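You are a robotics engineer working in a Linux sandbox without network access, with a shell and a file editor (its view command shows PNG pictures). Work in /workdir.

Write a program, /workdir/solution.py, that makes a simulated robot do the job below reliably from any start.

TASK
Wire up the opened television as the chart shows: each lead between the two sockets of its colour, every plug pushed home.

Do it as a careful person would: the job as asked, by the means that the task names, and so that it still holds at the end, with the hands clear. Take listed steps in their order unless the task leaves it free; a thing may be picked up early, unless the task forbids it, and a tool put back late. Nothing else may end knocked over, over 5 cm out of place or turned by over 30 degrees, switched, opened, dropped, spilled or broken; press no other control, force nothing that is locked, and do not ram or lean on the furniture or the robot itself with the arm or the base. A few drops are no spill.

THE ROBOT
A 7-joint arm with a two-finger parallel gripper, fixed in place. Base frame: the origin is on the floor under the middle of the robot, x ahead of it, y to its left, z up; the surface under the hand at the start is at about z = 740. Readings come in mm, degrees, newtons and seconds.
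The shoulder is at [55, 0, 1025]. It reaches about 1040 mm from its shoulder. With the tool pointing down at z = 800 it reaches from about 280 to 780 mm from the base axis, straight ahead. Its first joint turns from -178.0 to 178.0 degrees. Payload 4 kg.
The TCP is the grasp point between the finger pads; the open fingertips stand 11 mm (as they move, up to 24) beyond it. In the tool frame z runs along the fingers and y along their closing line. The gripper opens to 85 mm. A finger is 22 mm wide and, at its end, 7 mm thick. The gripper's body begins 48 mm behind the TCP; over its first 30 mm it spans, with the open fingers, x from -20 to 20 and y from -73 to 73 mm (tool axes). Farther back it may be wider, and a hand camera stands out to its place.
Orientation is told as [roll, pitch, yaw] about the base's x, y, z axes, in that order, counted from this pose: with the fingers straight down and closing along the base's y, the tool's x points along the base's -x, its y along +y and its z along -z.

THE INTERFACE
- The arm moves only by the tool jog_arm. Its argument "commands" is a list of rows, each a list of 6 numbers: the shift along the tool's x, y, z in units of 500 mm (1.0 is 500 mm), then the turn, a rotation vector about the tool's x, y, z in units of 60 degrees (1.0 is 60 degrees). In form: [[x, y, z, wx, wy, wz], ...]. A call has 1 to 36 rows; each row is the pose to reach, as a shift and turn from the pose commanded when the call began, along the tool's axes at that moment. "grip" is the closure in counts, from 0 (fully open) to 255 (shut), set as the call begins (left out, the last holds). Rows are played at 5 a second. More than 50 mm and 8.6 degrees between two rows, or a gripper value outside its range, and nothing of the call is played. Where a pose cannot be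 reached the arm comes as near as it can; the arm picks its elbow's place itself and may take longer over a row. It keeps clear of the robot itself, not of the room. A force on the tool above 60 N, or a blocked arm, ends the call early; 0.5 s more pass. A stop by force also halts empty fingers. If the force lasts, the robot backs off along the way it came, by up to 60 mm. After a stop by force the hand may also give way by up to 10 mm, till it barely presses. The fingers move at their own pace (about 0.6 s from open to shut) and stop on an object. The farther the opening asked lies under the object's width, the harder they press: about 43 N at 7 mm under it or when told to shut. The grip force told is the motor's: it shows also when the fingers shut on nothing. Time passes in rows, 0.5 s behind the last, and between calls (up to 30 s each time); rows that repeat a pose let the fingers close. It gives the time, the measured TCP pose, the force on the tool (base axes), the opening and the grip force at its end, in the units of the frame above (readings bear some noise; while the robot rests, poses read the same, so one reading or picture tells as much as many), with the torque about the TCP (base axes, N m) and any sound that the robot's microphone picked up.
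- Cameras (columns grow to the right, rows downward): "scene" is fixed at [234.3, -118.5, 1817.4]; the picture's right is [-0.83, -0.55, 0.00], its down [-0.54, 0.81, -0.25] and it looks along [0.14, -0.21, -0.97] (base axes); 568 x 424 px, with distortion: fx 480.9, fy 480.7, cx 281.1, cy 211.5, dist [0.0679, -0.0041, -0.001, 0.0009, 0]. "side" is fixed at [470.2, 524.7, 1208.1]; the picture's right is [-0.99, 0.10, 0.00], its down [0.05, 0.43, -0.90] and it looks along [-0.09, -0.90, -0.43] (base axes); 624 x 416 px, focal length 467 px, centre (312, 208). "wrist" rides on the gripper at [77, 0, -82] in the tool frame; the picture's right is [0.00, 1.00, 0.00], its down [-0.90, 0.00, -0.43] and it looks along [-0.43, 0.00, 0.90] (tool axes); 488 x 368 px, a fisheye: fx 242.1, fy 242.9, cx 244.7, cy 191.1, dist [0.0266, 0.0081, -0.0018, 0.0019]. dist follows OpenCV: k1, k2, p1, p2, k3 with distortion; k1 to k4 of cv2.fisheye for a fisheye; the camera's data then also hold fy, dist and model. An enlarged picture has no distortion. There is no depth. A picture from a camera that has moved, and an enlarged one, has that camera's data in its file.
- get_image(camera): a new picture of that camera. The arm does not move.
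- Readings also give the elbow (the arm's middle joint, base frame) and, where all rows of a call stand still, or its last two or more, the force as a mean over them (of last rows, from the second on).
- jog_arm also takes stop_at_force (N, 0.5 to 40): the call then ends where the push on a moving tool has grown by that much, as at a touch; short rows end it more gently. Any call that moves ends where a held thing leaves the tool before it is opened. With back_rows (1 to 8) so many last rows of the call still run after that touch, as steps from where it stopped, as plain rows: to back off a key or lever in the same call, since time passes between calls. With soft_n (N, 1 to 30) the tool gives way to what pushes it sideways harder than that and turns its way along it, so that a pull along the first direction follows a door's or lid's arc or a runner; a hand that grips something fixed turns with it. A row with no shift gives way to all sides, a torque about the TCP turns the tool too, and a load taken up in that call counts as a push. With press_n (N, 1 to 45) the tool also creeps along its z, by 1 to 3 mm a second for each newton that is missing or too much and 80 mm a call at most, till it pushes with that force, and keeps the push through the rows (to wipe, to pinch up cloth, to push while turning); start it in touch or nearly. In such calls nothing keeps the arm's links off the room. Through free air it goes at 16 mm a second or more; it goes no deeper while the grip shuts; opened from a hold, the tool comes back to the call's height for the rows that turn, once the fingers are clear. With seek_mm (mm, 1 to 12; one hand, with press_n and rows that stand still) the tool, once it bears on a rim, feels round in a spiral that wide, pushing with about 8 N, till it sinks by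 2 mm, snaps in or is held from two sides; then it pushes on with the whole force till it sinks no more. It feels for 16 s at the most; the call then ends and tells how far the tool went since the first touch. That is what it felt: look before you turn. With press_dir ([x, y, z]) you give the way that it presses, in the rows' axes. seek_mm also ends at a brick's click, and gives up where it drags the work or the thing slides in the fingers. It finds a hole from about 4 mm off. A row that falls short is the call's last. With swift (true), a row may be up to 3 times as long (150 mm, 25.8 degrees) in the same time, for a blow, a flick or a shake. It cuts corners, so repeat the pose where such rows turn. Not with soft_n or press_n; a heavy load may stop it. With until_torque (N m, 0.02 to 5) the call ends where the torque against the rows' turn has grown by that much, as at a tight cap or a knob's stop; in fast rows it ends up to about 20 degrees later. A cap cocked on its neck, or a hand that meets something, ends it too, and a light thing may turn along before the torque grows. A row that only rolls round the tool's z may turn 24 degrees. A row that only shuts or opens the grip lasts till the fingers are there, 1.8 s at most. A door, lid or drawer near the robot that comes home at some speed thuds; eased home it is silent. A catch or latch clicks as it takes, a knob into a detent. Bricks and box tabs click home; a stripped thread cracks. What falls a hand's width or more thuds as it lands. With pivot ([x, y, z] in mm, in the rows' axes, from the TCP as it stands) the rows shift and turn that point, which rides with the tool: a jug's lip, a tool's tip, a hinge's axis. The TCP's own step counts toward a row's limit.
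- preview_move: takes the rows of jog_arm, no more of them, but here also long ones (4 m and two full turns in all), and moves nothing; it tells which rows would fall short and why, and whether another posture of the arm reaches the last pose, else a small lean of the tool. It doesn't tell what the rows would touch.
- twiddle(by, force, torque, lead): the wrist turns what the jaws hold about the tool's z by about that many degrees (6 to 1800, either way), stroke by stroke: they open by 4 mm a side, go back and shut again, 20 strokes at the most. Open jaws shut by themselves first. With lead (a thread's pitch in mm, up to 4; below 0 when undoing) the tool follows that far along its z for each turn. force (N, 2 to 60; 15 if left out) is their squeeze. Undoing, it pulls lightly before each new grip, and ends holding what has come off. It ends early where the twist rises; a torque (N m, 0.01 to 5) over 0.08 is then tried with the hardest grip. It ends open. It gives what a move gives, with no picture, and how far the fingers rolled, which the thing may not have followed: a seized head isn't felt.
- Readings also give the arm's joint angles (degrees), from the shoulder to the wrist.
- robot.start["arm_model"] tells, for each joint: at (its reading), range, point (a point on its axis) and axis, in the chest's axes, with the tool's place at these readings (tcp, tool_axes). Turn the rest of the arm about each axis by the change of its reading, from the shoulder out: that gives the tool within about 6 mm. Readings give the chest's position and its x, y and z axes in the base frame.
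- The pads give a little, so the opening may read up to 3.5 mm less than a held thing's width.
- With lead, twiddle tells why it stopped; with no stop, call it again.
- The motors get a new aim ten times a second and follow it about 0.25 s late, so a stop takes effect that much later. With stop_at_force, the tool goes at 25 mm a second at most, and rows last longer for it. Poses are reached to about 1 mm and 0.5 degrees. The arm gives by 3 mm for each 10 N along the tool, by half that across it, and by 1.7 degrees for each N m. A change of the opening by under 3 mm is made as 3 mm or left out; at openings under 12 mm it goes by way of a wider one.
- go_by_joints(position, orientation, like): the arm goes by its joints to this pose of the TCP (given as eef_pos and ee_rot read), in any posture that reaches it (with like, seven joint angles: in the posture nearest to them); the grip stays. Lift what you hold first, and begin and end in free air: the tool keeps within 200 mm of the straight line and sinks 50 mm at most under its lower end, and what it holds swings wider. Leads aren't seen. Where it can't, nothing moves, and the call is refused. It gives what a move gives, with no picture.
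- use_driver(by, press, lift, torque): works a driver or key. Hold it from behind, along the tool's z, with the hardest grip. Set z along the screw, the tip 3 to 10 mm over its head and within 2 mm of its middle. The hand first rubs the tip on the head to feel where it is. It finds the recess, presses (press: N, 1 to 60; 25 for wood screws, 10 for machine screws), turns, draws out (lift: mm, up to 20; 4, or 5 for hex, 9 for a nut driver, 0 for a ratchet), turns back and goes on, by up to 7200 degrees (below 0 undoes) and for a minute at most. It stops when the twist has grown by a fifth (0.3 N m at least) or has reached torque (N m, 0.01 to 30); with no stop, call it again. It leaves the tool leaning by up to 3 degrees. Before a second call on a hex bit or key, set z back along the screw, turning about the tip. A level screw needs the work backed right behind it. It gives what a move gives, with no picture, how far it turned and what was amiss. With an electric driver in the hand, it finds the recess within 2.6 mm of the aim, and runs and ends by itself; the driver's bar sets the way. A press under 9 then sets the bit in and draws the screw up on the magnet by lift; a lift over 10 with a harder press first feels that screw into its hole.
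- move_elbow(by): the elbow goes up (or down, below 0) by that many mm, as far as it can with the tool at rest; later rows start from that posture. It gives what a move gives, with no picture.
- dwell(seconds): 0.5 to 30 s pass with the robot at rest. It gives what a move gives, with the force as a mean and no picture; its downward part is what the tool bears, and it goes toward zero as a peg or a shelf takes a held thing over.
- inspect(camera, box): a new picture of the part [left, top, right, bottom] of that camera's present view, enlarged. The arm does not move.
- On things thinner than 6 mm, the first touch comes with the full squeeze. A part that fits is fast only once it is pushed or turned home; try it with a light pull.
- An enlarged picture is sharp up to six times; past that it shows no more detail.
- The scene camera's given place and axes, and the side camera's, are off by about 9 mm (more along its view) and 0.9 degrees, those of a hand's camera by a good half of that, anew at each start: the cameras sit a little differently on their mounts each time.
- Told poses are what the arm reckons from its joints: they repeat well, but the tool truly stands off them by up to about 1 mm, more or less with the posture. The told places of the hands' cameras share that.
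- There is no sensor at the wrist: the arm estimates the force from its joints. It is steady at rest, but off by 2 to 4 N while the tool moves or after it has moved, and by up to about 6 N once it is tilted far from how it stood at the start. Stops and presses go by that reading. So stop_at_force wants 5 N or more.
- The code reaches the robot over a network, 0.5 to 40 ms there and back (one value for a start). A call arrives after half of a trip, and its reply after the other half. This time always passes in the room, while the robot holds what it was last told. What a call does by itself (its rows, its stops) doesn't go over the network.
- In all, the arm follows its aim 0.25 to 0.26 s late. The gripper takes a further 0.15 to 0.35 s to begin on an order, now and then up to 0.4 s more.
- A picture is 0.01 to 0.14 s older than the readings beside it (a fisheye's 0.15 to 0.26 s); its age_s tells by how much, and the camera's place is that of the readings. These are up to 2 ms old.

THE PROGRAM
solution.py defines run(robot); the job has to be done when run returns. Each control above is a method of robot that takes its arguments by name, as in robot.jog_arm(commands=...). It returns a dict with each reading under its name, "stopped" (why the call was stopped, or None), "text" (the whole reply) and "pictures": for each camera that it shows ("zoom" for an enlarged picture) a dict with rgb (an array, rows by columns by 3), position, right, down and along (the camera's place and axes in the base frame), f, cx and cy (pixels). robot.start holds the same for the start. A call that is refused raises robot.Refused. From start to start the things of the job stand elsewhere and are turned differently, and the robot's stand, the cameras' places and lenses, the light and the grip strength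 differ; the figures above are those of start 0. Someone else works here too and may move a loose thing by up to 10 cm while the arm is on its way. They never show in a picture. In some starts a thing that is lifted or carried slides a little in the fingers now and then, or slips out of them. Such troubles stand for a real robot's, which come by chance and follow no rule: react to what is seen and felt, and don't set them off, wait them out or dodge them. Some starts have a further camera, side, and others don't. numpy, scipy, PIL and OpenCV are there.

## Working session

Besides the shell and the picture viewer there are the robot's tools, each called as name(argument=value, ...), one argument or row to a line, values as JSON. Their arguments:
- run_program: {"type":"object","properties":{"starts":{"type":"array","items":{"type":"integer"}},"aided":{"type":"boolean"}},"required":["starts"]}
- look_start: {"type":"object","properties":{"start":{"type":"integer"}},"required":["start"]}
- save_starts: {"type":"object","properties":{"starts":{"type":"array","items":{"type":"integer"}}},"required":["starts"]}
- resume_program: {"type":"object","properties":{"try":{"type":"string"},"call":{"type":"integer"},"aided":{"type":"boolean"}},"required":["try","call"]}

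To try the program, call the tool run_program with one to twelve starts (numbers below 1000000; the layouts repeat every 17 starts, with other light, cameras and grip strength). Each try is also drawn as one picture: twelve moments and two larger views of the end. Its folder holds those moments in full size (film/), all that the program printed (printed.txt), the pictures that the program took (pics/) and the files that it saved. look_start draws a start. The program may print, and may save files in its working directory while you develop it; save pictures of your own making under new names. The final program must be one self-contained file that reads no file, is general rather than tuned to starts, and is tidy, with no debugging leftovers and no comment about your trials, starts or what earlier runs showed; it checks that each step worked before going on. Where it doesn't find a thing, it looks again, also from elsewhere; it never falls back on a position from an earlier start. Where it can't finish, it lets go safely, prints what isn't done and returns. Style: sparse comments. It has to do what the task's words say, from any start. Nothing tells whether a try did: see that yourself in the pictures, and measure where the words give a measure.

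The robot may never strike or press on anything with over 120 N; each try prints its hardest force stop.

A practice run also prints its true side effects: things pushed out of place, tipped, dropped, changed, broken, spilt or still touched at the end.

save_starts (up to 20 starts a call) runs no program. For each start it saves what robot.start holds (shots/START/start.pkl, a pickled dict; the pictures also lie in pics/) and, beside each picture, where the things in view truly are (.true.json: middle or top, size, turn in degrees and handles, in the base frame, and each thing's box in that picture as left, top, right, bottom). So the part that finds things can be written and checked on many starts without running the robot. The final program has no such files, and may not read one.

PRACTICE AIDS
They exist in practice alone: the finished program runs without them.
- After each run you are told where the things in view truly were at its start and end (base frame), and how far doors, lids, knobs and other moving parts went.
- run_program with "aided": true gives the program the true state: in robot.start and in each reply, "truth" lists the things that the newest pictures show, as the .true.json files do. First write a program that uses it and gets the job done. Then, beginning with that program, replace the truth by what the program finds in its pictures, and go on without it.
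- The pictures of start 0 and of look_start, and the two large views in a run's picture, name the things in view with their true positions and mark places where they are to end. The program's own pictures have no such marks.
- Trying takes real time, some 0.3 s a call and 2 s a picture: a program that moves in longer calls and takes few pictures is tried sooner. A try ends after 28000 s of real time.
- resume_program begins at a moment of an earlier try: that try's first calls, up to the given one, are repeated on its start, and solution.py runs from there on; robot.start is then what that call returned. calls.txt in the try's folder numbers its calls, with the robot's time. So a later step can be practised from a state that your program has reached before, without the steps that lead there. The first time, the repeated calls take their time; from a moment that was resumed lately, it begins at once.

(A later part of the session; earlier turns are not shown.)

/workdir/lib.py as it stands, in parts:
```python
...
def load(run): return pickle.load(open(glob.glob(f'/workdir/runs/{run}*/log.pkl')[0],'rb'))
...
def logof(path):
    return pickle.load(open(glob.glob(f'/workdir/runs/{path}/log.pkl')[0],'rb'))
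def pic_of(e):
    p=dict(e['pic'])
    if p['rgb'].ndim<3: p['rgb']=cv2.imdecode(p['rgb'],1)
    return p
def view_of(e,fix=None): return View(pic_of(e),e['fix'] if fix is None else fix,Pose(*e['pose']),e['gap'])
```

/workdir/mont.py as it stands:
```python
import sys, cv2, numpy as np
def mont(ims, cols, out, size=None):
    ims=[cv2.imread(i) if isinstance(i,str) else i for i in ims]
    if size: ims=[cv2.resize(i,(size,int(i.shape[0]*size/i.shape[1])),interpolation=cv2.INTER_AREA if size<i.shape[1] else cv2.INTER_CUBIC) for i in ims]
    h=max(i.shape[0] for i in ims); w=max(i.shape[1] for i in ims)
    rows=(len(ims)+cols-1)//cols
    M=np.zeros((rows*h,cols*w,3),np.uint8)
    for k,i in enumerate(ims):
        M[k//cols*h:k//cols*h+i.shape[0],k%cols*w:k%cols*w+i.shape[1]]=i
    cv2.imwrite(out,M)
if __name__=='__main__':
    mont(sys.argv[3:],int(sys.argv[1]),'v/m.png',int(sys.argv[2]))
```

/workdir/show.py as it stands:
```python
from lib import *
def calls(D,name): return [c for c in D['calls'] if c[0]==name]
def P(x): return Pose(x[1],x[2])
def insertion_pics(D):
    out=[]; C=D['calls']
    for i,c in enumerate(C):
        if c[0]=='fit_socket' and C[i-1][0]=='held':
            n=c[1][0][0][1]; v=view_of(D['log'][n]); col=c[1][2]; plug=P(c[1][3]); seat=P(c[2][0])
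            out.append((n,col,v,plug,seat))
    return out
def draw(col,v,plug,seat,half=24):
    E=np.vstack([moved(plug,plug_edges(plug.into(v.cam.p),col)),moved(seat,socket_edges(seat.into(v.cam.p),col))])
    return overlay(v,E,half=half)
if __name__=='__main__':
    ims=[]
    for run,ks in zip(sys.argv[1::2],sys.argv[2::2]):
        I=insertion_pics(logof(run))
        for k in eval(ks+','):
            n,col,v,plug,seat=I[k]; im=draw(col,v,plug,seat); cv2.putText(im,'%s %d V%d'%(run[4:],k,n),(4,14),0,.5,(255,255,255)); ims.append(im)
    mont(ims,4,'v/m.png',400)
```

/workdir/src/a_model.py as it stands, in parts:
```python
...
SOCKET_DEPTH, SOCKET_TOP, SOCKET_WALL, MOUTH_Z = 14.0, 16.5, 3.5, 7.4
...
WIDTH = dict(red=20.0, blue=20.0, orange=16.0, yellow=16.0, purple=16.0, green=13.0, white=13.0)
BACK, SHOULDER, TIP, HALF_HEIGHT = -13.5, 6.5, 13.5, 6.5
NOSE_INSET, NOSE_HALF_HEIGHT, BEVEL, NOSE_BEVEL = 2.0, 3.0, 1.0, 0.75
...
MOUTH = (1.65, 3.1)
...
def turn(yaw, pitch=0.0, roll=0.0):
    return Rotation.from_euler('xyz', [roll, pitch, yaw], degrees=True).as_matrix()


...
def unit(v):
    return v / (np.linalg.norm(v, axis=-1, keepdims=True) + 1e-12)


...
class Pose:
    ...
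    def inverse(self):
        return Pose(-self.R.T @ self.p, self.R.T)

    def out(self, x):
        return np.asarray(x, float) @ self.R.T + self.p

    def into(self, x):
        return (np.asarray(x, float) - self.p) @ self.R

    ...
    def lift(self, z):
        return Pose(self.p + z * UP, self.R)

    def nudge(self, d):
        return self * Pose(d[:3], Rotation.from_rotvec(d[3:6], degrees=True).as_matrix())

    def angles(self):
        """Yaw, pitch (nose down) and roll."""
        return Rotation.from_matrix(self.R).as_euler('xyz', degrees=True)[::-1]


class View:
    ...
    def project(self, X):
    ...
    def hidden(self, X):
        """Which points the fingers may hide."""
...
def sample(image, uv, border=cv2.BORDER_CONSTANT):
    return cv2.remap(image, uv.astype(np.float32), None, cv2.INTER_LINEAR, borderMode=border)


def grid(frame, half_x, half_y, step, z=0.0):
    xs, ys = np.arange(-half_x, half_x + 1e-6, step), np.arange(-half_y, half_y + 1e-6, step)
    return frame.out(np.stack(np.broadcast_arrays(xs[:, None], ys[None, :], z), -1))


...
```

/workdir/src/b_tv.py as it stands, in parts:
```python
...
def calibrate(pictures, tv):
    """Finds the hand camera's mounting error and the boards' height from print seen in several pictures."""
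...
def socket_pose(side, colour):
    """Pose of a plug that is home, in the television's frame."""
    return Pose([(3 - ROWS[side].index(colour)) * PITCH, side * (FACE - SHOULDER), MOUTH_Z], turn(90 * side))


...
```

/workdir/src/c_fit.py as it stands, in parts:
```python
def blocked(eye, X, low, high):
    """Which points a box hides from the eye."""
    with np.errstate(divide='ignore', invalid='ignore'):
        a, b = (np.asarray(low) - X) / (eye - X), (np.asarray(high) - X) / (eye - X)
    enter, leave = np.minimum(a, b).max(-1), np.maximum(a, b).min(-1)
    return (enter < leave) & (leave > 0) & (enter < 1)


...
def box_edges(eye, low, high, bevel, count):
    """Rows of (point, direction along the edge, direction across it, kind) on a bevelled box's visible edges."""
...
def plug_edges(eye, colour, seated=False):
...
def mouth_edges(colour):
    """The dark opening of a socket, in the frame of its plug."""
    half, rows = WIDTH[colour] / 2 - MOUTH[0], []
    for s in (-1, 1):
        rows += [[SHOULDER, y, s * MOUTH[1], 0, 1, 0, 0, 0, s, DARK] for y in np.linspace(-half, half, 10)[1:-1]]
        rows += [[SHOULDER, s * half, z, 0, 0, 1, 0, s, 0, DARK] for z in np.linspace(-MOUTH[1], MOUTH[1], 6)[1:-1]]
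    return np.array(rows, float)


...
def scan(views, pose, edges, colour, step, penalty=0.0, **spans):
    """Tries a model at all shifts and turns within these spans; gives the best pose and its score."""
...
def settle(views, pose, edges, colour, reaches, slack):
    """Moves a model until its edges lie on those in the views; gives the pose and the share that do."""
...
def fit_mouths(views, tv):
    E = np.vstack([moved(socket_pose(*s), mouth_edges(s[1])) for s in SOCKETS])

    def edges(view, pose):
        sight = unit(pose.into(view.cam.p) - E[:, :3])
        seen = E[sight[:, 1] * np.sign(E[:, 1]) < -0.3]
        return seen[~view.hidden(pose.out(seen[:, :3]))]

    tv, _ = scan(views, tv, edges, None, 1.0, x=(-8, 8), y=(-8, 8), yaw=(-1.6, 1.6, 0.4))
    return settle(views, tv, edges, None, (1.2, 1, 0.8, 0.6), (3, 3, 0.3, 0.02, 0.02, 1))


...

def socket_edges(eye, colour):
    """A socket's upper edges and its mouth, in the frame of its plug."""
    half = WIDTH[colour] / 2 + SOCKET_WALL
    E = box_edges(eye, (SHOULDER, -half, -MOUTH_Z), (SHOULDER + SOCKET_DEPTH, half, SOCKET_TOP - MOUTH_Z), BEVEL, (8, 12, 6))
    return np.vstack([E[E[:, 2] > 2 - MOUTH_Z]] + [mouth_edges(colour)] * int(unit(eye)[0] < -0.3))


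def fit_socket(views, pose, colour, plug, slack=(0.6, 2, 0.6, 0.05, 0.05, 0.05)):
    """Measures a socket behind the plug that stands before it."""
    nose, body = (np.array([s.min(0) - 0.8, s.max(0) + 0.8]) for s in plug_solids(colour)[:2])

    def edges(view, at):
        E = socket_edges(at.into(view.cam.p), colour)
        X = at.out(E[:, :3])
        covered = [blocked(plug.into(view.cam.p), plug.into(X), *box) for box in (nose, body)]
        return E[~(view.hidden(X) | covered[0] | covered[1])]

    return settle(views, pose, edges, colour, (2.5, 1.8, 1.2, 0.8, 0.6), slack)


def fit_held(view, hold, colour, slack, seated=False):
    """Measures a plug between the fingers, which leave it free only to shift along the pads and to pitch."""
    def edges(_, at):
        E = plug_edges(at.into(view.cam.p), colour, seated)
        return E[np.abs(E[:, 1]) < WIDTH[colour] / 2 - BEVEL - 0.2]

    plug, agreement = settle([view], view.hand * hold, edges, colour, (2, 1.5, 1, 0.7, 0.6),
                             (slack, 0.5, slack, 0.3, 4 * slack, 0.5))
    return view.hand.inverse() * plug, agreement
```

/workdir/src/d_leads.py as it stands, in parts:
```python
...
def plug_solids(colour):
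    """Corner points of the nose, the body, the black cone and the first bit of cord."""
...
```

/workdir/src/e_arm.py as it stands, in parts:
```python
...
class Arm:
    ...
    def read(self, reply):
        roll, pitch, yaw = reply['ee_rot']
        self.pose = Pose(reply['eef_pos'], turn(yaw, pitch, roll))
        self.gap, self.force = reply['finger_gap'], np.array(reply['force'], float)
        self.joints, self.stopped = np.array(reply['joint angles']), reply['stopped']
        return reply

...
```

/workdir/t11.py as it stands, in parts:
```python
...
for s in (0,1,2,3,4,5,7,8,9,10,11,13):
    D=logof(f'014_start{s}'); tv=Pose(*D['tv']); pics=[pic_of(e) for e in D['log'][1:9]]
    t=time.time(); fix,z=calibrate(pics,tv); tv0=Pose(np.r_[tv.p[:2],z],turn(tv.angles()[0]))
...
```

```bash
cd /workdir && python3 - <<'EOF'
s=open('src/c_fit.py').read()
s=s.replace('''    tv, _ = scan(views, tv, edges, None, 1.0, x=(-8, 8), y=(-8, 8), yaw=(-1.6, 1.6, 0.4))
    return settle(views, tv, edges, None, (1.2, 1, 0.8, 0.6), (3, 3, 0.3, 0.02, 0.02, 1))
''','''    found, _ = scan(views, tv, edges, None, 1.0, x=(-8, 8), y=(-8, 8), z=(-1, 2), yaw=(-1.6, 1.6, 0.4))
    found, agreement = settle(views, found, edges, None, (1.2, 1, 0.8, 0.6), (3, 3, 1, 0.02, 0.02, 1))
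    return found.lift((tv.p[2] - found.p[2]) / 2), agreement
''')
a=s.index('def socket_edges')
s=s[:a]+'''def socket_edges(eye, colour):
    """A socket's long upper edges and its mouth, in the frame of its plug."""
    half = WIDTH[colour] / 2 - 1
    E = box_edges(eye, (SHOULDER, -half, -MOUTH_Z), (SHOULDER + SOCKET_DEPTH, half, SOCKET_TOP - MOUTH_Z), BEVEL, (1, 8, 1))
    E = E[(E[:, 2] > 0) & (E[:, 4] > 0.5)]
    return np.vstack([E] + [mouth_edges(colour)] * int(unit(eye - [SHOULDER, 0, 0])[0] < -0.3))


def fit_socket(view, seat, colour, plug):
    """Measures a socket behind the plug that stands before it."""
    boxes = [np.array([s.min(0) - 0.5, s.max(0) + 0.5]) for s in plug_solids(colour)[:2]]

    def edges(_, at):
        E = socket_edges(at.into(view.cam.p), colour)
        X = at.out(E[:, :3])
        return E[~np.any([view.hidden(X)] + [blocked(plug.into(view.cam.p), plug.into(X), *box) for box in boxes], 0)]

    found, _ = scan([view], seat, edges, None, 0.25, 0.03, y=(-4, 4), z=(-3, 3))
    found, agreement = settle([view], found, edges, None, (0.6, 0.4, 0.4), (0.02, 1, 1, 0.02, 0.02, 0.02))
    sight = unit(seat.into(view.cam.p) * [1, 0, 1])
    shift = seat.into(found.p)
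    return seat.shift(*(shift - sight * (sight @ shift))), agreement


def fit_held(view, hold, colour, span):
    """Measures a plug between the fingers, where it can slide along the pads and sit a little askew."""
    def edges(_, at):
        E = plug_edges(at.into(view.cam.p), colour)
        return E[np.abs(E[:, 1]) < WIDTH[colour] / 2 - BEVEL - 0.2]

    askew = 0.3 + 4 * max(view.gap - WIDTH[colour] - 0.2, 0)
    plug, _ = scan([view], view.hand * hold, edges, colour, 0.35, 0.02, x=(-span, span), z=(-span, span),
                   pitch=(-2 * span, 2 * span, 2))
    plug, agreement = settle([view], plug, edges, colour, (0.9, 0.7, 0.6), (0.6, 0.5, 0.6, askew, 2, askew))
    return view.hand.inverse() * plug, agreement


'''
s=s.replace("for z in np.linspace(-MOUTH[1], MOUTH[1], 6)[1:-1]]","for z in np.linspace(-MOUTH[1], MOUTH[1], 9)[1:-1]]")
open('src/c_fit.py','w').write(s)
EOF
cat > t12.py <<'EOF'
from show import *
R=[]
for s in (0,1,2,3,4,5,7,8,9,10,11,13):
    D=logof(f'014_start{s}'); tv=Pose(*D['tv']); C=D['calls']; out=''; out2=''
    if s==11: tv=tv.shift(-4.07)
    if s==3: tv=tv.lift(-0.85)
    last=None
    for i,c in enumerate(C):
        if c[0]=='fit_socket' and C[i-1][0]=='held' and C[i-3][0]!='press':
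            n=c[1][0][0][1]; v=view_of(D['log'][n]); col=c[1][2]; hold0=P(C[i-1][1][2]); side=int(np.sign(tv.into(v.hand.p)[1]))
            hold,ag=fit_held(v,hold0,col,5)
            seat0=tv*socket_pose(side,col); seat,ag2=fit_socket(v,seat0,col,v.hand*hold); d=seat0.into(seat.p)
            out+=' %s%s %.1f,%.1f/%.0f'%(col[:2],' LR'[side],d[1],d[2],ag2*10)
            e=hold0.inverse()*hold
            out2+=' %s%s %.1f,%.1f,%.0f/%.0f'%(col[:2],' LR'[side],e.p[0],e.p[2],e.angles()[1],ag*10)
            R.append((s,n,col,side,v,hold0,hold,seat0,seat,ag,ag2))
    print(s,out); print('   ',out2)
ims=[]
for k in np.argsort([r[10] for r in R])[:4].tolist()+np.argsort([-np.linalg.norm(r[5].p-r[6].p) for r in R])[:8].tolist():
    s,n,col,side,v,hold0,hold,seat0,seat,ag,ag2=R[k]; im=draw(col,v,v.hand*hold,seat); cv2.putText(im,'%d V%d %.2f %.2f'%(s,n,ag,ag2),(4,14),0,.5,(255,255,255)); ims.append(im)
mont(ims,4,'v/m.png',380)
EOF
time python3 t12.py
```

```text
0  reL 0.3,0.3/7 reR -0.0,-0.1/9 puL 0.3,0.1/8 puR -0.1,-0.0/9 grL 0.0,0.1/9 grR 0.0,0.1/7 orR -0.2,-0.3/8 orL -0.1,0.1/7 whL -0.1,0.2/8 whR -0.2,0.0/8 blL 0.2,0.3/9 blR 0.1,0.2/9 yeL -0.0,0.3/8 yeR -0.1,0.0/9
     reL 0.1,-0.1,-5/8 reR -0.0,0.3,0/8 puL 0.3,1.0,1/8 puR 0.6,-0.4,-1/8 grL -0.1,1.7,1/8 grR 0.6,-0.1,-1/8 orR -0.1,-0.5,-4/8 orL 0.2,0.2,-1/8 whL 0.2,0.7,0/8 whR -0.1,-0.1,-0/8 blL -0.4,0.7,2/6 blR 0.3,0.6,-1/8 yeL 0.7,0.0,-1/6 yeR 1.0,-1.1,-1/8
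1  reL 0.2,-0.1/8 reR 0.3,0.3/9 puL -0.4,0.1/8 puR -0.1,0.3/8 orR -0.4,0.4/9 orL -0.3,0.2/7 grL -0.5,0.1/8 grR 0.3,0.3/7 yeL 0.2,0.1/8 yeR 0.4,0.2/8 blL 0.1,0.1/8 blR -0.3,0.3/8 whL -0.5,0.0/8 whR -0.3,0.2/7
     reL 0.6,-1.6,-6/7 reR -0.2,-0.1,1/6 puL 0.9,-1.0,-3/7 puR 1.0,-0.4,-1/8 orR -0.7,-0.3,-2/8 orL 0.3,0.2,-1/8 grL -0.1,0.9,2/7 grR -0.0,0.3,0/9 yeL 0.4,-0.3,2/6 yeR 0.9,-0.4,-1/8 blL -0.5,0.3,-0/7 blR 0.2,0.6,-1/8 whL -0.9,-0.2,-6/5 whR 1.0,0.7,1/8
2  puL -0.5,0.2/8 puR -0.2,0.3/8 grL 0.2,0.3/7 grR -0.3,0.3/7 orR -0.1,0.2/8 orL -0.4,0.0/7 reL -0.6,0.4/8 reR 0.3,0.2/8 yeL -0.4,0.3/8 yeR 0.2,0.1/8 whL -0.5,0.3/7 whR -0.1,0.3/8 blL -0.1,0.3/8 blR -0.2,0.1/9
     puL -0.2,0.9,1/8 puR 1.6,-1.2,-4/8 grL 1.5,-0.1,0/8 grR -0.1,0.7,-0/9 orR 0.2,0.2,-2/6 orL 0.6,0.2,-1/8 reL 0.2,0.9,1/8 reR -0.0,-0.0,0/8 yeL 0.5,0.6,1/8 yeR -0.0,0.0,-1/9 whL 0.6,0.6,-0/8 whR -0.5,0.9,-1/8 blL 1.0,0.7,1/8 blR 0.2,0.6,-0/9
3  reL 0.3,-0.4/9 reR 0.3,0.5/9 orR 0.2,0.5/9 orL -0.7,-0.3/8 puL -0.8,-0.5/9 grL 0.1,-0.7/9 grR 0.6,0.7/7 blL 0.0,-0.2/9 blR 0.7,0.5/8 yeL 0.0,-0.5/9 whL 0.0,-0.7/9
     reL -0.3,0.2,0/8 reR -0.1,-0.1,-0/8 orR 1.7,-1.9,-4/8 orL 0.2,0.3,0/9 puL 0.5,-0.4,-0/8 grL 0.3,-0.4,1/8 grR 0.6,-0.1,-1/9 blL -0.6,0.6,0/8 blR 0.1,-0.1,-2/8 yeL 1.4,-1.5,1/7 whL 0.1,-0.7,-1/8
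4  reL 0.3,0.1/8 reR 0.4,0.2/9 orR -0.1,0.2/8 orL 0.4,0.2/8 grL -0.1,0.4/8 grR 0.1,0.1/8 puL 0.2,0.2/9 puR 0.3,0.0/9 yeL 0.0,0.1/9 yeR -0.3,0.0/9 blL -0.3,0.0/9 blR 0.1,0.4/8 whL -1.0,0.2/9 whR 0.0,0.1/9
     reL 0.6,0.1,-1/8 reR 0.6,-1.1,-1/9 orR 1.9,-0.6,-1/9 orL 0.3,-0.1,-1/8 grL -1.6,0.9,1/8 grR 0.1,0.2,-1/8 puL -0.6,0.6,1/8 puR 0.3,-0.1,-0/9 yeL -0.1,0.3,1/7 yeR 1.0,-0.7,-1/9 blL 0.2,0.4,2/8 blR -0.1,1.0,-1/8 whL -0.7,1.1,-2/9 whR 0.7,-0.8,-1/8
5  orR -0.2,0.3/9 orL -0.9,0.4/8 puL -1.2,0.1/8 puR 0.0,0.3/7 grL -0.3,0.0/9 grR 0.1,0.5/7 reL -1.1,0.2/8 reR -0.1,0.3/8 blL -0.9,0.0/9 blR -0.2,0.4/8 yeL -0.4,0.0/8 yeR -0.3,0.2/8 whL -0.2,-0.0/8 whR -0.4,0.4/7
     orR 0.0,-0.0,-1/9 orL 0.3,0.6,-1/8 puL 1.4,0.4,-0/7 puR -0.1,0.2,-1/8 grL 1.7,-0.4,1/7 grR 0.3,-0.1,-1/9 reL -0.1,0.6,-2/6 reR 0.2,0.2,0/8 blL 1.0,1.1,-5/8 blR 0.7,-0.3,-1/8 yeL 1.0,0.4,1/6 yeR 1.0,-0.1,-1/9 whL 0.9,-3.4,-8/8 whR 0.7,-0.1,-1/8
7  orR 0.4,-0.0/8 orL -0.2,0.1/8 puL -0.2,0.0/8 puR 0.2,-0.0/8 reL -0.4,0.1/7 reR 0.2,0.1/8 grL -0.6,0.2/8 grR 0.5,0.2/8 yeL 0.2,0.0/8 yeR -0.2,0.1/8 whL -0.2,0.0/8 whR 0.3,0.1/7 blL 0.4,0.1/8 blR -0.2,0.1/8
     orR -0.5,0.6,-0/9 orL 0.2,-0.1,-0/8 puL -0.8,-0.0,1/8 puR 0.7,-0.4,-1/8 reL -1.5,-0.0,-1/9 reR -0.4,0.3,0/8 grL -0.5,-0.4,-0/9 grR 0.3,-0.0,-0/9 yeL -0.2,-0.4,-3/9 yeR -0.0,-0.0,-1/8 whL 0.4,-1.0,-3/8 whR 0.2,-0.2,-0/9 blL 0.5,-1.5,-4/8 blR -0.1,0.2,-1/9
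8  orR 0.1,-0.0/8 orL -0.2,0.1/7 puL 0.7,0.0/8 puR 0.0,0.4/8 reL 0.3,0.1/8 reR 0.1,0.1/8 grL -0.1,0.1/9 grR 0.0,0.5/6 blL 0.1,0.1/8 yeL -0.1,0.0/8 blR -0.1,0.2/8 yeR -0.3,0.1/8 whL 0.2,0.2/9 whR 0.3,0.2/8
     orR 1.3,-0.1,-6/6 orL 0.2,0.2,-0/8 puL 1.2,-0.3,0/8 puR 0.4,0.4,1/6 reL 1.6,0.4,1/7 reR 0.3,-0.0,-0/8 grL 1.3,-0.0,-2/6 grR 3.5,-3.2,0/7 blL 0.3,0.4,2/6 yeL 0.6,0.6,1/7 blR 0.3,-0.1,-1/8 yeR 0.2,0.2,0/9 whL 1.0,-0.1,-4/7 whR 0.0,-0.1,-1/8
9  puL -0.0,0.4/8 puR 0.1,0.0/9 grL 0.9,0.5/8 grR 0.7,0.2/8 orR 0.2,0.2/8 orL 0.2,0.2/7 reL 1.0,0.3/8 reR 0.7,0.0/9 yeL 1.0,0.3/8 yeR -0.2,0.1/9 blL 0.9,0.4/8 blR 0.4,0.0/9 whL 0.2,0.2/7 whR 0.3,-0.1/9
     puL -1.2,0.2,2/7 puR -0.5,0.9,1/9 grL -0.8,0.3,2/7 grR 0.0,0.7,-0/9 orR -0.1,-0.1,-1/9 orL 0.3,-0.1,0/7 reL 0.2,-0.1,2/6 reR 0.3,-0.4,-0/8 yeL -0.5,-0.4,1/7 yeR -0.1,0.6,0/9 blL 0.7,-1.0,2/6 blR 0.7,-0.0,-1/9 whL -1.1,0.7,1/7 whR -0.1,0.3,0/8
10  orR 0.2,-0.0/8 orL -0.2,0.6/7 puL -0.7,0.4/8 puR -0.0,0.3/8 grL 0.1,-0.1/8 grR 0.4,0.2/6 reL 0.4,-0.1/8 yeL -0.1,-0.2/8 whL -0.5,-0.7/9 blL 0.9,-0.4/8 yeR -0.3,-0.1/8 whR -0.4,0.2/6
     orR 1.3,0.1,-1/9 orL -0.1,0.7,0/8 puL 0.2,0.3,0/7 puR 1.0,-0.8,-1/8 grL -0.0,0.4,2/6 grR -0.1,-0.1,0/9 reL -0.0,0.4,1/6 yeL 0.4,0.1,2/6 whL -0.3,1.5,-1/5 blL -1.5,0.4,-1/7 yeR 0.6,-0.5,-1/9 whR 1.3,-0.5,-1/8
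11  puL -0.6,0.2/9 reL -0.5,0.2/7 grL -0.6,0.2/9 yeL -0.6,0.1/10 yeR 0.4,0.4/9 whL -1.3,0.2/8 blL -0.5,-0.0/7
     puL -1.5,1.0,2/8 reL -1.5,1.4,2/8 grL -1.0,0.4,1/7 yeL -0.5,-0.9,-3/8 yeR 0.7,-0.4,-2/8 whL -0.8,0.2,-1/8 blL -0.1,-0.0,0/8
13  orR -0.5,-0.3/8 orL -0.2,-0.0/9 puL 0.3,-0.0/9 puR -0.1,-0.1/9 grL -0.0,-0.1/9 grR 0.2,-0.1/8 reL 0.2,0.1/8 reR -0.1,-0.4/9 yeL -0.1,-0.0/8 yeR -0.5,-0.2/8 whL -0.2,-0.1/10 whR -0.4,-0.3/9 blL -0.0,-0.0/8 blR -0.8,-0.5/8
     orR -0.8,0.3,-2/7 orL 1.6,0.5,-4/9 puL 0.4,-0.7,2/7 puR -0.5,0.2,-1/8 grL -0.0,-0.4,-1/7 grR -1.1,1.3,0/8 reL -0.9,-0.1,-4/9 reR -0.0,0.0,0/9 yeL 0.4,-0.7,1/6 yeR -0.0,0.3,0/9 whL -0.2,-0.5,-1/8 whR -1.9,1.6,2/8 blL 0.0,-1.5,-5/8 blR -0.5,0.6,0/8
real	0m24.549s
user	0m25.244s
sys	0m1.272s
```

View /workdir/v/m.png

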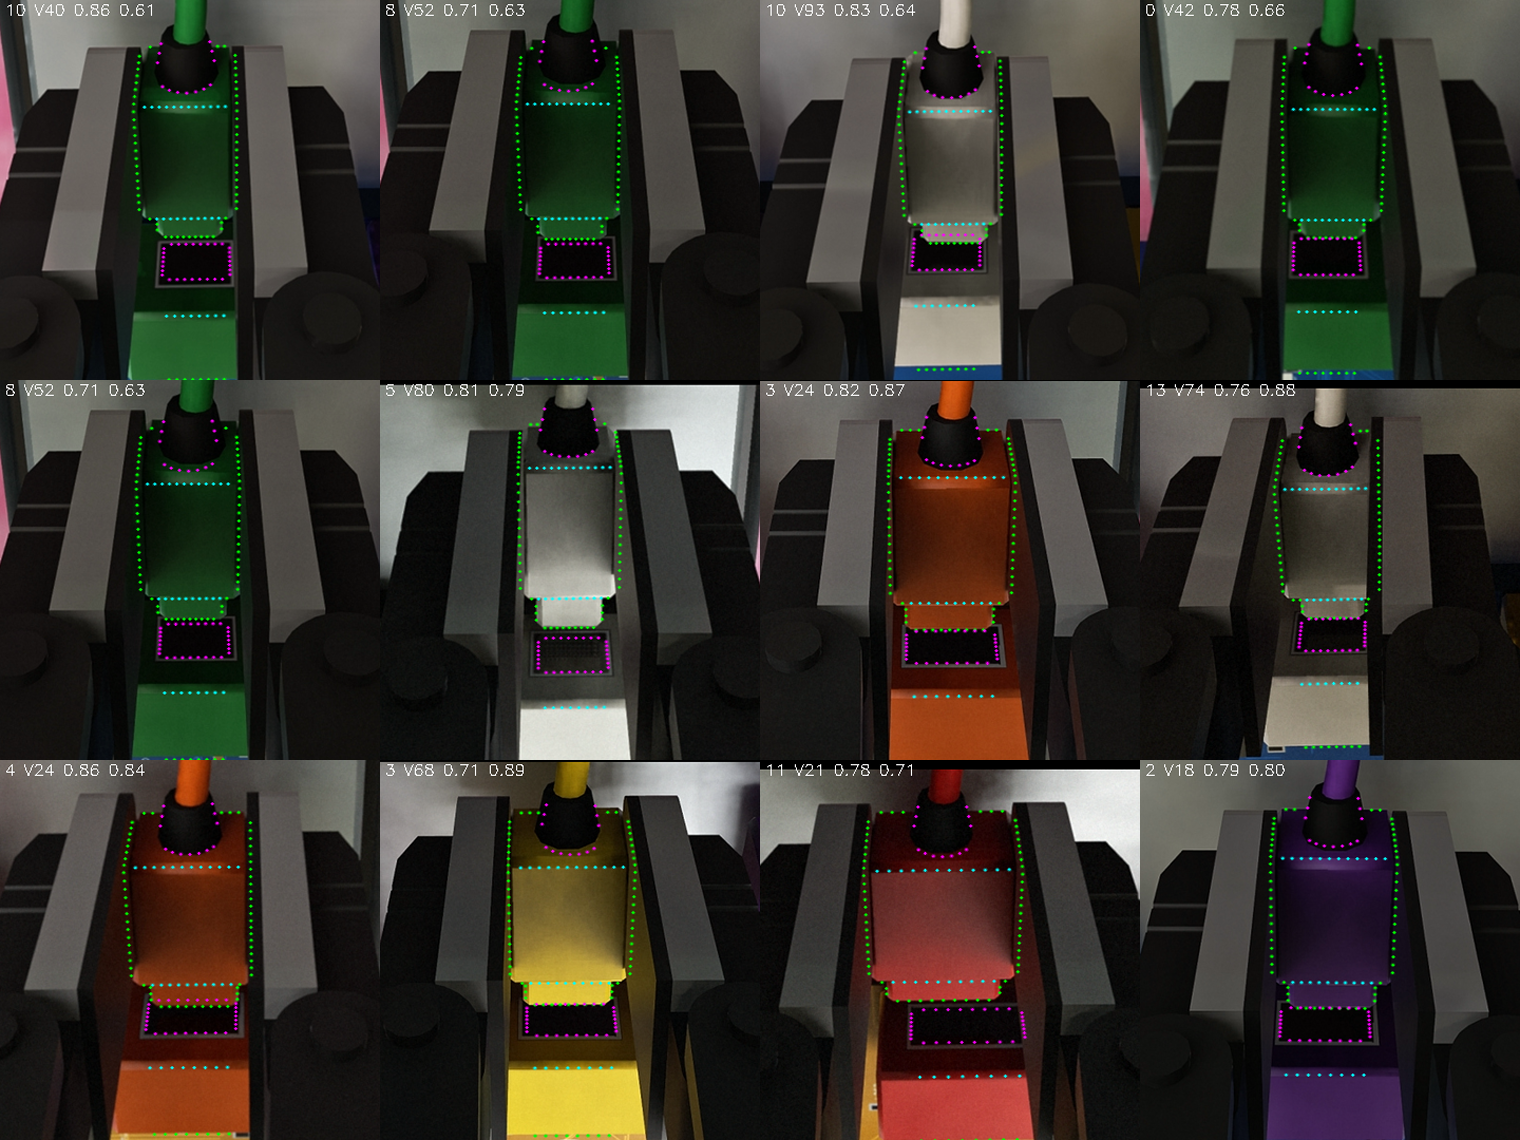

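```bash
cd /workdir && python3 - <<'EOF'
s=open('src/c_fit.py').read()
a=s.index("    sight = unit(seat.into(view.cam.p) * [1, 0, 1])")
s=s[:a]+'''    return same_range(view, seat, found), agreement


def fit_held(view, hold, colour, span, seated=False):
    """Measures a plug between the fingers, where it can slide along the pads and sit a little askew."""
    def edges(_, at):
        E = plug_edges(at.into(view.cam.p), colour, seated)
        return E[np.abs(E[:, 1]) < WIDTH[colour] / 2 - BEVEL - 0.2]

    askew, expected = 0.3 + 4 * max(view.gap - WIDTH[colour] - 0.2, 0), view.hand * hold
    plug, _ = scan([view], expected, edges, colour, 0.3, 0.025, x=(-span, span), pitch=(-1.5 * span, 1.5 * span, 1.5))
    plug, agreement = settle([view], plug, edges, colour, (0.9, 0.7, 0.6), (0.4, 0.5, 0.4, askew, 2, askew))
    return view.hand.inverse() * same_range(view, expected, plug), agreement


def same_range(view, expected, found):
    """One picture tells little about distance, so that stays as expected."""
    sight = unit(found.p - view.cam.p)
    return Pose(found.p - sight * (sight @ (found.p - expected.p)), found.R)


'''
open('src/c_fit.py','w').write(s)
s=open('t12.py').read()
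s=s.replace("hold,ag=fit_held(v,hold0,col,5)","j=max(k for k in range(i-2) if C[k][0]=='fit_held'); vg=view_of(D['log'][C[j][1][0][1]]); hold0=fit_held(vg,P(C[j][1][1]),col,3)[0]; hold,ag=fit_held(v,hold0,col,6)")
s=s.replace("out2+=' %s%s %.1f,%.1f,%.0f/%.0f'%(col[:2],' LR'[side],e.p[0],e.p[2],e.angles()[1],ag*10)","out2+=' %s%s %.1f,%.0f,%.0f/%.0f'%(col[:2],' LR'[side],e.p[0]*.77+e.p[2]*.64,hold0.angles()[1],hold.angles()[1],ag*10)+('(r%.0f y%.0f g%.1f)'%(hold.angles()[2],hold.angles()[0],v.gap-WIDTH[col]) if v.gap>WIDTH[col]+.35 else '')")
s=s.replace("print(s,out); print('   ',out2)","print(s,out2,'j3',np.round(np.abs([e['joints'][2] for e in D['log']]).max()))")
open('t12.py','w').write(s)
EOF
time python3 t12.py
```

```text
0  reL -0.2,2,-4/8 reR 0.2,2,1/8 puL 0.8,-0,-0/8 puR 0.2,1,0/8 grL 1.1,-0,-1/8 grR 0.4,1,0/8 orR -0.7,2,-3/8 orL 0.3,1,-0/8 whL 0.7,1,0/8 whR -0.2,2,1/8 blL 0.5,-1,-0/6(r0 y0 g1.2) blR 0.7,-0,-1/8 yeL 0.5,-1,-1/7 yeR -0.0,1,0/9(r0 y-0 g0.4) j3 59.0
1  reL -0.4,-0,-2/7 reR -0.2,-0,1/7(r-1 y2 g1.2) puL 0.1,-0,-1/7 puR 0.5,2,1/7(r0 y-0 g0.4) orR -1.2,2,-3/6 orL 0.4,0,-1/8 grL 0.6,0,1/7 grR 0.0,2,0/8 yeL 0.1,1,2/6 yeR 0.4,1,-0/9 blL -0.6,2,-0/7 blR 0.6,-0,-1/8(r0 y-0 g0.4) whL -0.8,-0,-6/5 whR 1.2,-0,1/8 j3 65.0
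2  puL 0.3,1,0/8 puR 0.6,-0,-1/9 grL 1.3,-0,1/7 grR 0.4,1,-0/8 orR 0.2,1,-2/6 orL 0.6,0,-0/8 reL 0.7,2,0/8 reR 0.0,0,0/9(r-3 y-0 g0.8) yeL 0.7,2,1/8 yeR -0.0,0,-1/9 whL 0.9,2,2/6 whR 0.2,1,-2/8 blL 1.1,1,0/8 blR 0.5,2,-0/8(r0 y-1 g0.4) j3 50.0
3  reL -0.1,0,0/8 reR -0.2,0,1/8(r-0 y-0 g0.4) orR 0.4,-0,0/9 orL 0.4,1,1/9 puL 0.1,1,0/8 grL 0.0,0,1/8 grR 0.5,1,-1/9 blL -0.1,-0,-1/8 blR 0.2,-2,-3/8 yeL -0.1,1,1/8 whL -0.3,0,0/8 j3 84.0
4  reL 0.5,0,-1/8 reR -0.5,3,1/9 orR 1.1,1,-1/9 orL 0.3,1,-0/8 grL -0.7,-0,-1/9 grR 0.2,-0,-1/9 puL -0.3,2,0/8 puR 0.4,-1,-0/9 yeL 0.1,2,2/7 yeR 0.3,1,-0/9 blL 0.2,2,1/7 blR 0.5,2,2/6 whL -0.1,2,-2/9 whR -0.0,1,1/8 j3 61.0
5  orR 0.1,-1,-0/9 orL 0.7,-1,-2/7 puL 1.3,2,1/7 puR 0.2,0,-1/8 grL 0.9,2,1/7 grR 0.2,0,-0/9 reL 0.4,-0,-2/6 reR 0.4,1,1/8(r-0 y0 g0.4) blL 1.6,-2,-5/7 blR 0.3,0,-1/8(r0 y0 g0.4) yeL 0.9,2,2/6 yeR 0.7,0,-1/9 whL -1.4,0,-3/6 whR 0.5,1,0/8 j3 70.0
7  orR -0.1,2,1/7 orL 0.0,0,0/8 puL -0.6,1,1/8 puR 0.2,0,-0/8 reL -1.1,1,-0/9 reR 0.2,-0,-0/7 grL -0.7,-0,-0/9 grR 0.2,-0,0/9 yeL -0.6,2,-2/9 yeR -0.2,-0,0/9(r1 y-0 g0.5) whL -0.4,0,-2/8 whR -0.0,0,0/9 blL -0.8,2,-1/9 blR -0.0,1,-2/9(r1 y-0 g0.5) j3 68.0
8  orR 0.7,2,-6/6 orL 0.5,-1,-0/8 puL 0.4,4,3/8 puR 0.3,1,0/9 reL 1.4,0,0/7 reR 0.2,-0,-0/8 grL 1.0,0,-2/6 grR 0.3,-1,0/8 blL 0.2,2,2/6 yeL 0.7,2,2/6 blR 0.2,-1,-2/8 yeR 0.4,0,-0/9 whL 0.7,-0,-4/7 whR 0.0,-0,-0/8 j3 55.0
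9  puL -0.8,-1,0/7 puR 0.2,1,0/9 grL -0.6,1,1/6 grR 0.5,0,-0/9 orR -0.4,3,-0/9 orL 0.6,-1,2/7 reL 0.5,2,1/6(r0 y-0 g0.5) reR -0.0,1,0/8(r-3 y0 g0.9) yeL -0.6,0,2/6 yeR 0.4,-0,-0/9 blL -0.1,0,2/6 blR 0.5,-0,-1/9 whL -0.4,0,1/7 whR 0.1,1,0/8 j3 52.0
10  orR 1.0,0,-1/9 orL 0.5,1,-1/8 puL 0.4,0,0/7 puR 0.2,0,0/8 grL 0.2,0,2/6 grR -0.3,2,1/6 reL 0.3,0,1/6 yeL 0.3,0,1/6 whL 0.8,-0,-2/6 blL -0.8,-0,-1/7 yeR 0.0,2,1/9 whR 0.6,3,2/5 j3 80.0
11  puL -0.4,-0,1/7 reL -0.3,-0,-1/8 grL -0.6,2,1/7 yeL -0.9,1,-1/8 yeR 0.2,1,0/9 whL -0.5,-4,-5/8 blL -0.1,0,0/8 j3 55.0
13  orR -0.4,1,-1/7 orL 1.6,-0,-4/9 puL -0.2,1,2/6 puR -0.0,-1,-1/9 grL -0.3,-0,-1/6 grR -0.2,2,-1/8 reL -0.8,0,-3/9 reR 0.1,1,0/9(r1 y-0 g0.5) yeL -0.2,0,2/6 yeR 0.2,1,0/9 whL -0.5,0,-1/8 whR -0.2,0,1/8 blL -0.7,-0,-1/7 blR 0.0,-0,-1/9(r1 y-0 g0.5) j3 80.0
real	0m8.272s
user	0m7.930s
sys	0m0.619s
```

```bash
cd /workdir && cat > t13.py <<'EOF'
from show import *
ims=[]
for s in (2,7,5):
    D=logof(f'014_start{s}'); C=[c for c in D['calls'] if c[0]=='fit_held']; out=''
    for k in range(0,len(C)-1,2):
        if C[k][1][2]!=C[k+1][1][2]: break
        P2=[]
        for c in C[k:k+2]:
            v=view_of(D['log'][c[1][0][1]]); W=WIDTH[c[1][2]]
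            sgt=unit(np.array([7.5,0,-19])-v.hand.into(v.cam.p)); r=unit(np.cross(sgt,[0,0,1]))
            F=v.hand*Pose([7.5,0,-19],np.c_[np.cross(r,sgt),r,sgt]); im=sample(v.rgb,v.project(grid(F,22,20,0.1)))[...,::-1].copy()
            P2.append((v,(255*(im/255.)**0.7).astype(np.uint8)))
        if k==8 or (k==4 and s==2):
            for v,im in P2: im=im.copy(); im[::50,::4]=(0,255,255); ims.append(im)
            print(s,k,[v.hand.into(v.told.p) for v,_ in P2],[v.hand.angles() for v,_ in P2],[D['log'][c[1][0][1]]['pic'].get('age_s') for c in C[k:k+2]])
mont(ims,4,'v/m.png',360)
print(D['log'][20]['pic'].keys(),D['log'][20]['pic']['right'])
EOF
python3 t13.py
```

```text
2 4 [array([-77.65,  -0.37,  82.86]), array([-76.17,  -0.63,  82.91])] [array([154.4,   0.4,  -0.1]), array([45. ,  0.3,  0.3])] [0.177, 0.202]
2 8 [array([-77.71,  -0.54,  82.46]), array([-77.49,   0.83,  82.94])] [array([142. ,   4.5,  -0.1]), array([-134.7,   -0.1,   -0.1])] [0.192, 0.172]
7 8 [array([-76.59,   0.53,  82.25]), array([-77.62,   0.23,  82.07])] [array([169.6,   3.2,   0. ]), array([89.8, -0.2,  0. ])] [0.228, 0.213]
5 8 [array([-77.33,  -0.41,  82.93]), array([-76.51,  -0.53,  82.6 ])] [array([134. ,   0.8,   0. ]), array([44.6,  0. ,  0.1])] [0.199, 0.201]
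dict_keys(['position', 'right', 'down', 'along', 'f', 'cx', 'cy', 'age_s', 'rgb']) [-0.71 -0.71 -0.  ]
```

View /workdir/v/m.png

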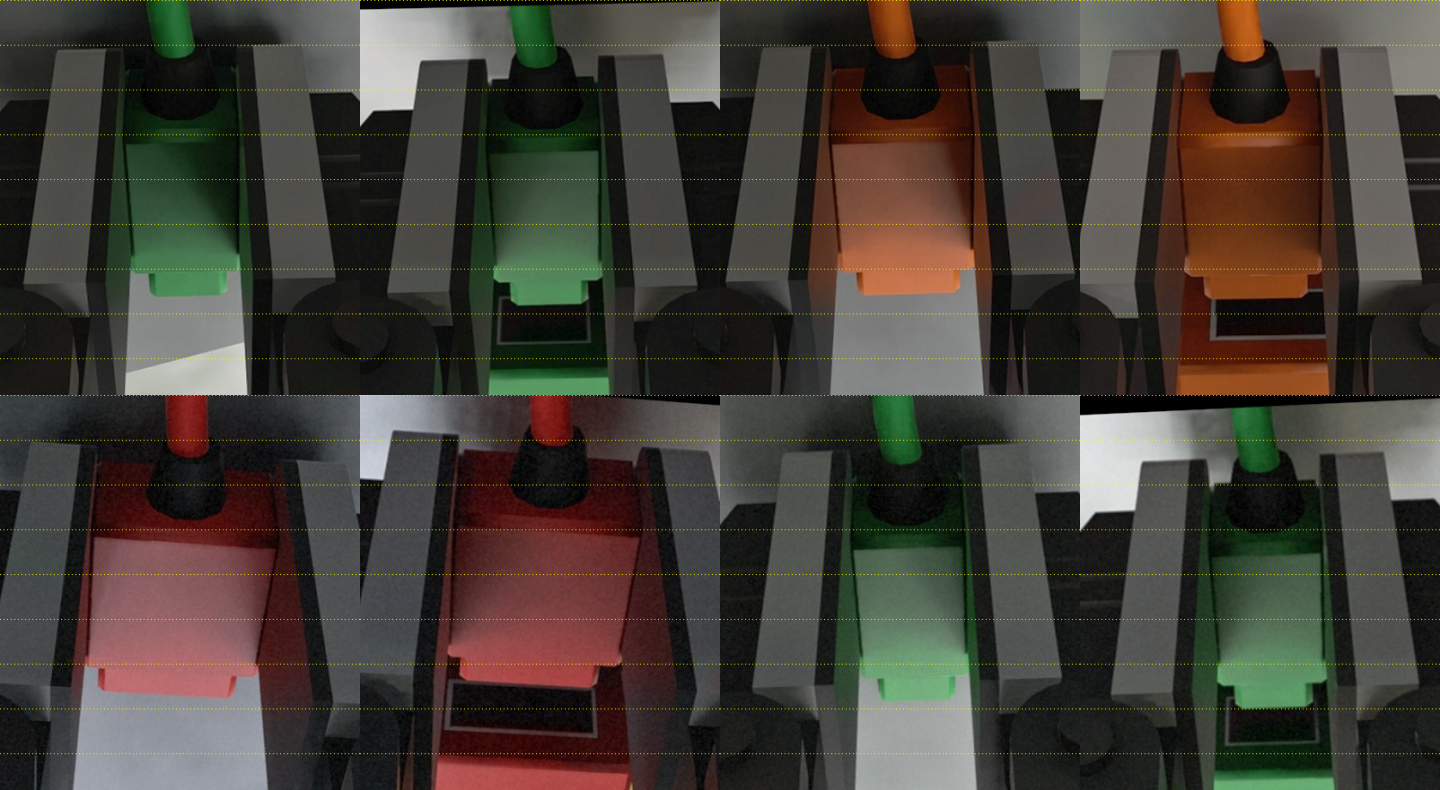

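```bash
cd /workdir && cat > t13.py <<'EOF'
from show import *
np.set_printoptions(precision=5)
D=logof('014_start2')
for e in D['log'][10:24]:
    p=e['pic']; H=Pose(*e['pose']); print(np.array(p['position']),H.p,np.round(H.into(p['position']),2),np.array(p['right']),np.round(np.array(p['right'])@H.R,4))
S=pickle.load(open('shots/2/start.pkl','rb')); p=S['pictures']['wrist']; print({k:v for k,v in p.items() if k!='rgb'},S['eef_pos'],S['ee_rot'])
EOF
python3 t13.py
```

```text
[619.3  36.6 915.8] [580.5 103.7 833. ] [-77.51  -0.49  82.8 ] [-0.8657 -0.5006 -0.0065] [0.0011 1.     0.0005]
[665.4 -45.5 914.7] [626.1  21.6 832.3] [-77.47  -0.76  82.67] [-0.8681 -0.4964  0.0002] [0.0007 1.     0.0002]
[665.6 -30.6 849.9] [621.5  31.4 766. ] [-77.24  -0.82  82.83] [-0.8224 -0.5689  0.0017] [ 0.0004  1.     -0.    ]
[ 287.5 -295.9  887.5] [ 340.  -241.9  803.8] [-76.33  -0.65  82.77] [-0.7093  0.7049  0.0019] [0.0004 1.     0.0002]
[ 297.4 -287.   931.6] [ 350.5 -233.4  848.3] [-76.17  -0.64  82.64] [-0.7069  0.7073 -0.0029] [0.0003 1.     0.0006]
[ 200.9 -384.   959.8] [ 145.9 -438.2  877. ] [-77.22   0.58  82.8 ] [ 0.7058 -0.7085  0.001 ] [ 0.0002  1.0001 -0.0007]
[ 266.  -318.4  955.3] [ 210.8 -372.9  872.5] [-77.57   0.5   82.8 ] [ 0.7055 -0.7087  0.001 ] [ 0.0005  1.     -0.0007]
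[ 259.9 -317.3  881.9] [ 193.3 -366.5  804.4] [-77.48   0.35  82.82] [ 0.5986 -0.801  -0.001 ] [0.0004 1.     0.0007]
[ 271.5 -259.6  889.2] [ 216.3 -313.7  806.3] [-77.29   0.78  82.9 ] [ 0.707  -0.7072 -0.0001] [ 0.0001  1.     -0.0001]
[ 259.2 -270.6  934.6] [ 204.7 -323.8  850.6] [-77.47   0.5   82.8 ] [ 0.7066 -0.7076 -0.0038] [-0.001   1.     -0.0003]
[ 621.9 -123.7 1122.5] [ 566.5  -69.9 1039.7] [-77.36  -0.85  82.67] [-0.7054 -0.7088  0.0026] [-0.0007  1.      0.0009]
[390.3 -13.9 915.6] [321.4  22.1 832.8] [-77.74  -0.28  82.8 ] [-0.4686 -0.8834  0.0026] [0.0008 1.     0.0009]
[473.  -57.8 913.9] [404.1 -22.  831.4] [-77.64  -0.46  82.5 ] [-0.4684 -0.8836  0.0023] [0.0005 1.0001 0.0006]
[465.  -50.4 849.6] [395.4 -17.3 766.2] [-77.65  -0.37  82.86] [-0.4324 -0.9017 -0.002 ] [ 0.0004  1.     -0.0003]
{'position': array([ 235.6, -291.5, 1176.1]), 'right': array([-0.0004,  1.    , -0.0001]), 'down': array([0.9024, 0.0004, 0.4308]), 'along': array([ 0.4308,  0.    , -0.9024]), 'f': 242.1, 'cx': 244.7, 'cy': 191.1, 'fy': 242.9, 'dist': array([ 0.0266,  0.0081, -0.0018,  0.0019]), 'model': 'fisheye', 'age_s': 0.195} [311.9, -291.6, 1093.5] [0.0, 0.0, 0.0]
```

```bash
cd /workdir && cat > t14.py <<'EOF'
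from show import *
import lib
V0=lib.View
class VB(V0):
    def __init__(s,p,fix=np.zeros(6),hand=None,gap=85.):
        V0.__init__(s,p); M=p['M']; s.cam=M.nudge(fix)*M.inverse()*s.told
LS=lib.least_squares; last=[0]
def ls(*a,**k):
    last[0]=LS(*a,**k); return last[0]
lib.least_squares=ls
for s in (0,1,2,3,5,9,10,11):
    D=logof(f'014_start{s}'); tv=Pose(*D['tv']); S=pickle.load(open(f'shots/{s}/start.pkl','rb'))
    r,p_,y=S['ee_rot']; mount=Pose(S['eef_pos'],turn(y,p_,r)).inverse()*V0(S['pictures']['wrist']).told
    out='%2d'%s
    for name,V,own in (('A',V0,0),('A own',V0,1),('B own',VB,1)):
        lib.View=V; pics=[]
        for e in D['log'][1:9]:
            p=pic_of(e); H=Pose(*e['pose']); p['M']=H*mount
            if own: p['position']=p['M'].p
            pics.append(p)
        f=lib.calibrate(pics,tv)
        out+=' | %s %.3f z %.2f'%(name,np.median(np.abs(last[0].fun)),last[0].x[6])
    print(out)
EOF
python3 t14.py
```

```text
 0 | A 0.217 z 777.78 | A own 0.207 z 776.50 | B own 0.209 z 776.48
 1 | A 0.230 z 777.38 | A own 0.207 z 776.71 | B own 0.208 z 776.71
 2 | A 0.259 z 776.57 | A own 0.273 z 775.63 | B own 0.272 z 775.63
 3 | A 0.215 z 777.06 | A own 0.281 z 776.11 | B own 0.280 z 776.09
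 5 | A 0.366 z 777.12 | A own 0.360 z 775.19 | B own 0.361 z 775.19
 9 | A 0.419 z 776.37 | A own 0.389 z 775.37 | B own 0.391 z 775.37
10 | A 0.297 z 778.21 | A own 0.337 z 777.59 | B own 0.336 z 777.58
11 | A 0.316 z 777.01 | A own 0.337 z 775.66 | B own 0.333 z 775.65
```

```bash
cd /workdir && cat > t15.py <<'EOF'
from show import *
np.set_printoptions(precision=2)
for s in (0,2,3,5,7,9):
    D=logof(f'014_start{s}'); L=D['log']; J0=np.array([e['joints'] for e in L])
    H=[Pose(*e['pose']) for e in L]; d=np.array([e['pic']['position']-h.p for e,h in zip(L,H)])
    out='%d'%s
    for name,F in (('const',lambda h,j:[1]),('lin',lambda h,j:[1,*(h.p-[400,-200,850])/300]),('quad',lambda h,j:[a*b for a,b in itertools.combinations_with_replacement([1,*(h.p-[400,-200,850])/300],2)]),('joint',lambda h,j:[1,*np.sin(np.radians(j)),*np.cos(np.radians(j))])):
        A=np.vstack([np.c_[h.R,np.kron(F(h,j),np.eye(3))] for h,j in zip(H,J0)])
        x=np.linalg.lstsq(A,d.ravel(),rcond=None)[0]; out+=' | %s rms %.2f'%(name,np.std(A@x-d.ravel()))
        if name in('const','lin'): out+=' m%s c%s'%(x[:3],x[3:6])
        if name=='lin': G=x[6:].reshape(3,3)
    print(out); print('    G',G.ravel())
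EOF
python3 t15.py
```

```text
0 | const rms 0.16 m[-76.88  -0.02  81.45] c[0.88 0.2  1.37] | lin rms 0.15 m[-76.89  -0.02  81.44] c[0.87 0.21 1.39] | quad rms 0.15 | joint rms 0.14
    G [ 0.08 -0.01  0.02 -0.06  0.02  0.03 -0.   -0.02  0.11]
2 | const rms 0.17 m[-76.86  -0.    81.61] c[ 0.86 -0.02  1.13] | lin rms 0.16 m[-76.85  -0.01  81.61] c[ 0.87 -0.02  1.12] | quad rms 0.16 | joint rms 0.15
    G [ 0.05  0.07 -0.01 -0.04 -0.07 -0.01 -0.01 -0.11  0.03]
3 | const rms 0.16 m[-76.89  -0.    81.68] c[ 0.17 -0.57  0.69] | lin rms 0.15 m[-76.9   -0.01  81.69] c[ 0.18 -0.57  0.67] | quad rms 0.15 | joint rms 0.14
    G [-0.05  0.03  0.03 -0.01  0.01  0.01 -0.11 -0.08  0.08]
5 | const rms 0.16 m[-76.88   0.    81.31] c[ 0.79 -0.04  1.34] | lin rms 0.16 m[-76.89   0.02  81.32] c[ 0.8  -0.05  1.34] | quad rms 0.15 | joint rms 0.15
    G [-0.01 -0.08  0.01  0.02  0.05  0.02  0.01  0.11  0.05]
7 | const rms 0.15 m[-76.88  -0.01  81.5 ] c[-0.37 -0.43  0.84] | lin rms 0.15 m[-76.89  -0.    81.48] c[-0.36 -0.44  0.87] | quad rms 0.14 | joint rms 0.14
    G [ 0.03  0.03  0.09 -0.02  0.01 -0.02  0.    0.12  0.  ]
9 | const rms 0.15 m[-76.92   0.05  81.26] c[-0.36  0.6   1.17] | lin rms 0.15 m[-76.91   0.06  81.24] c[-0.32  0.62  1.25] | quad rms 0.14 | joint rms 0.14
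    G [-0.   -0.05 -0.11  0.06 -0.    0.07 -0.07 -0.07  0.02]
```

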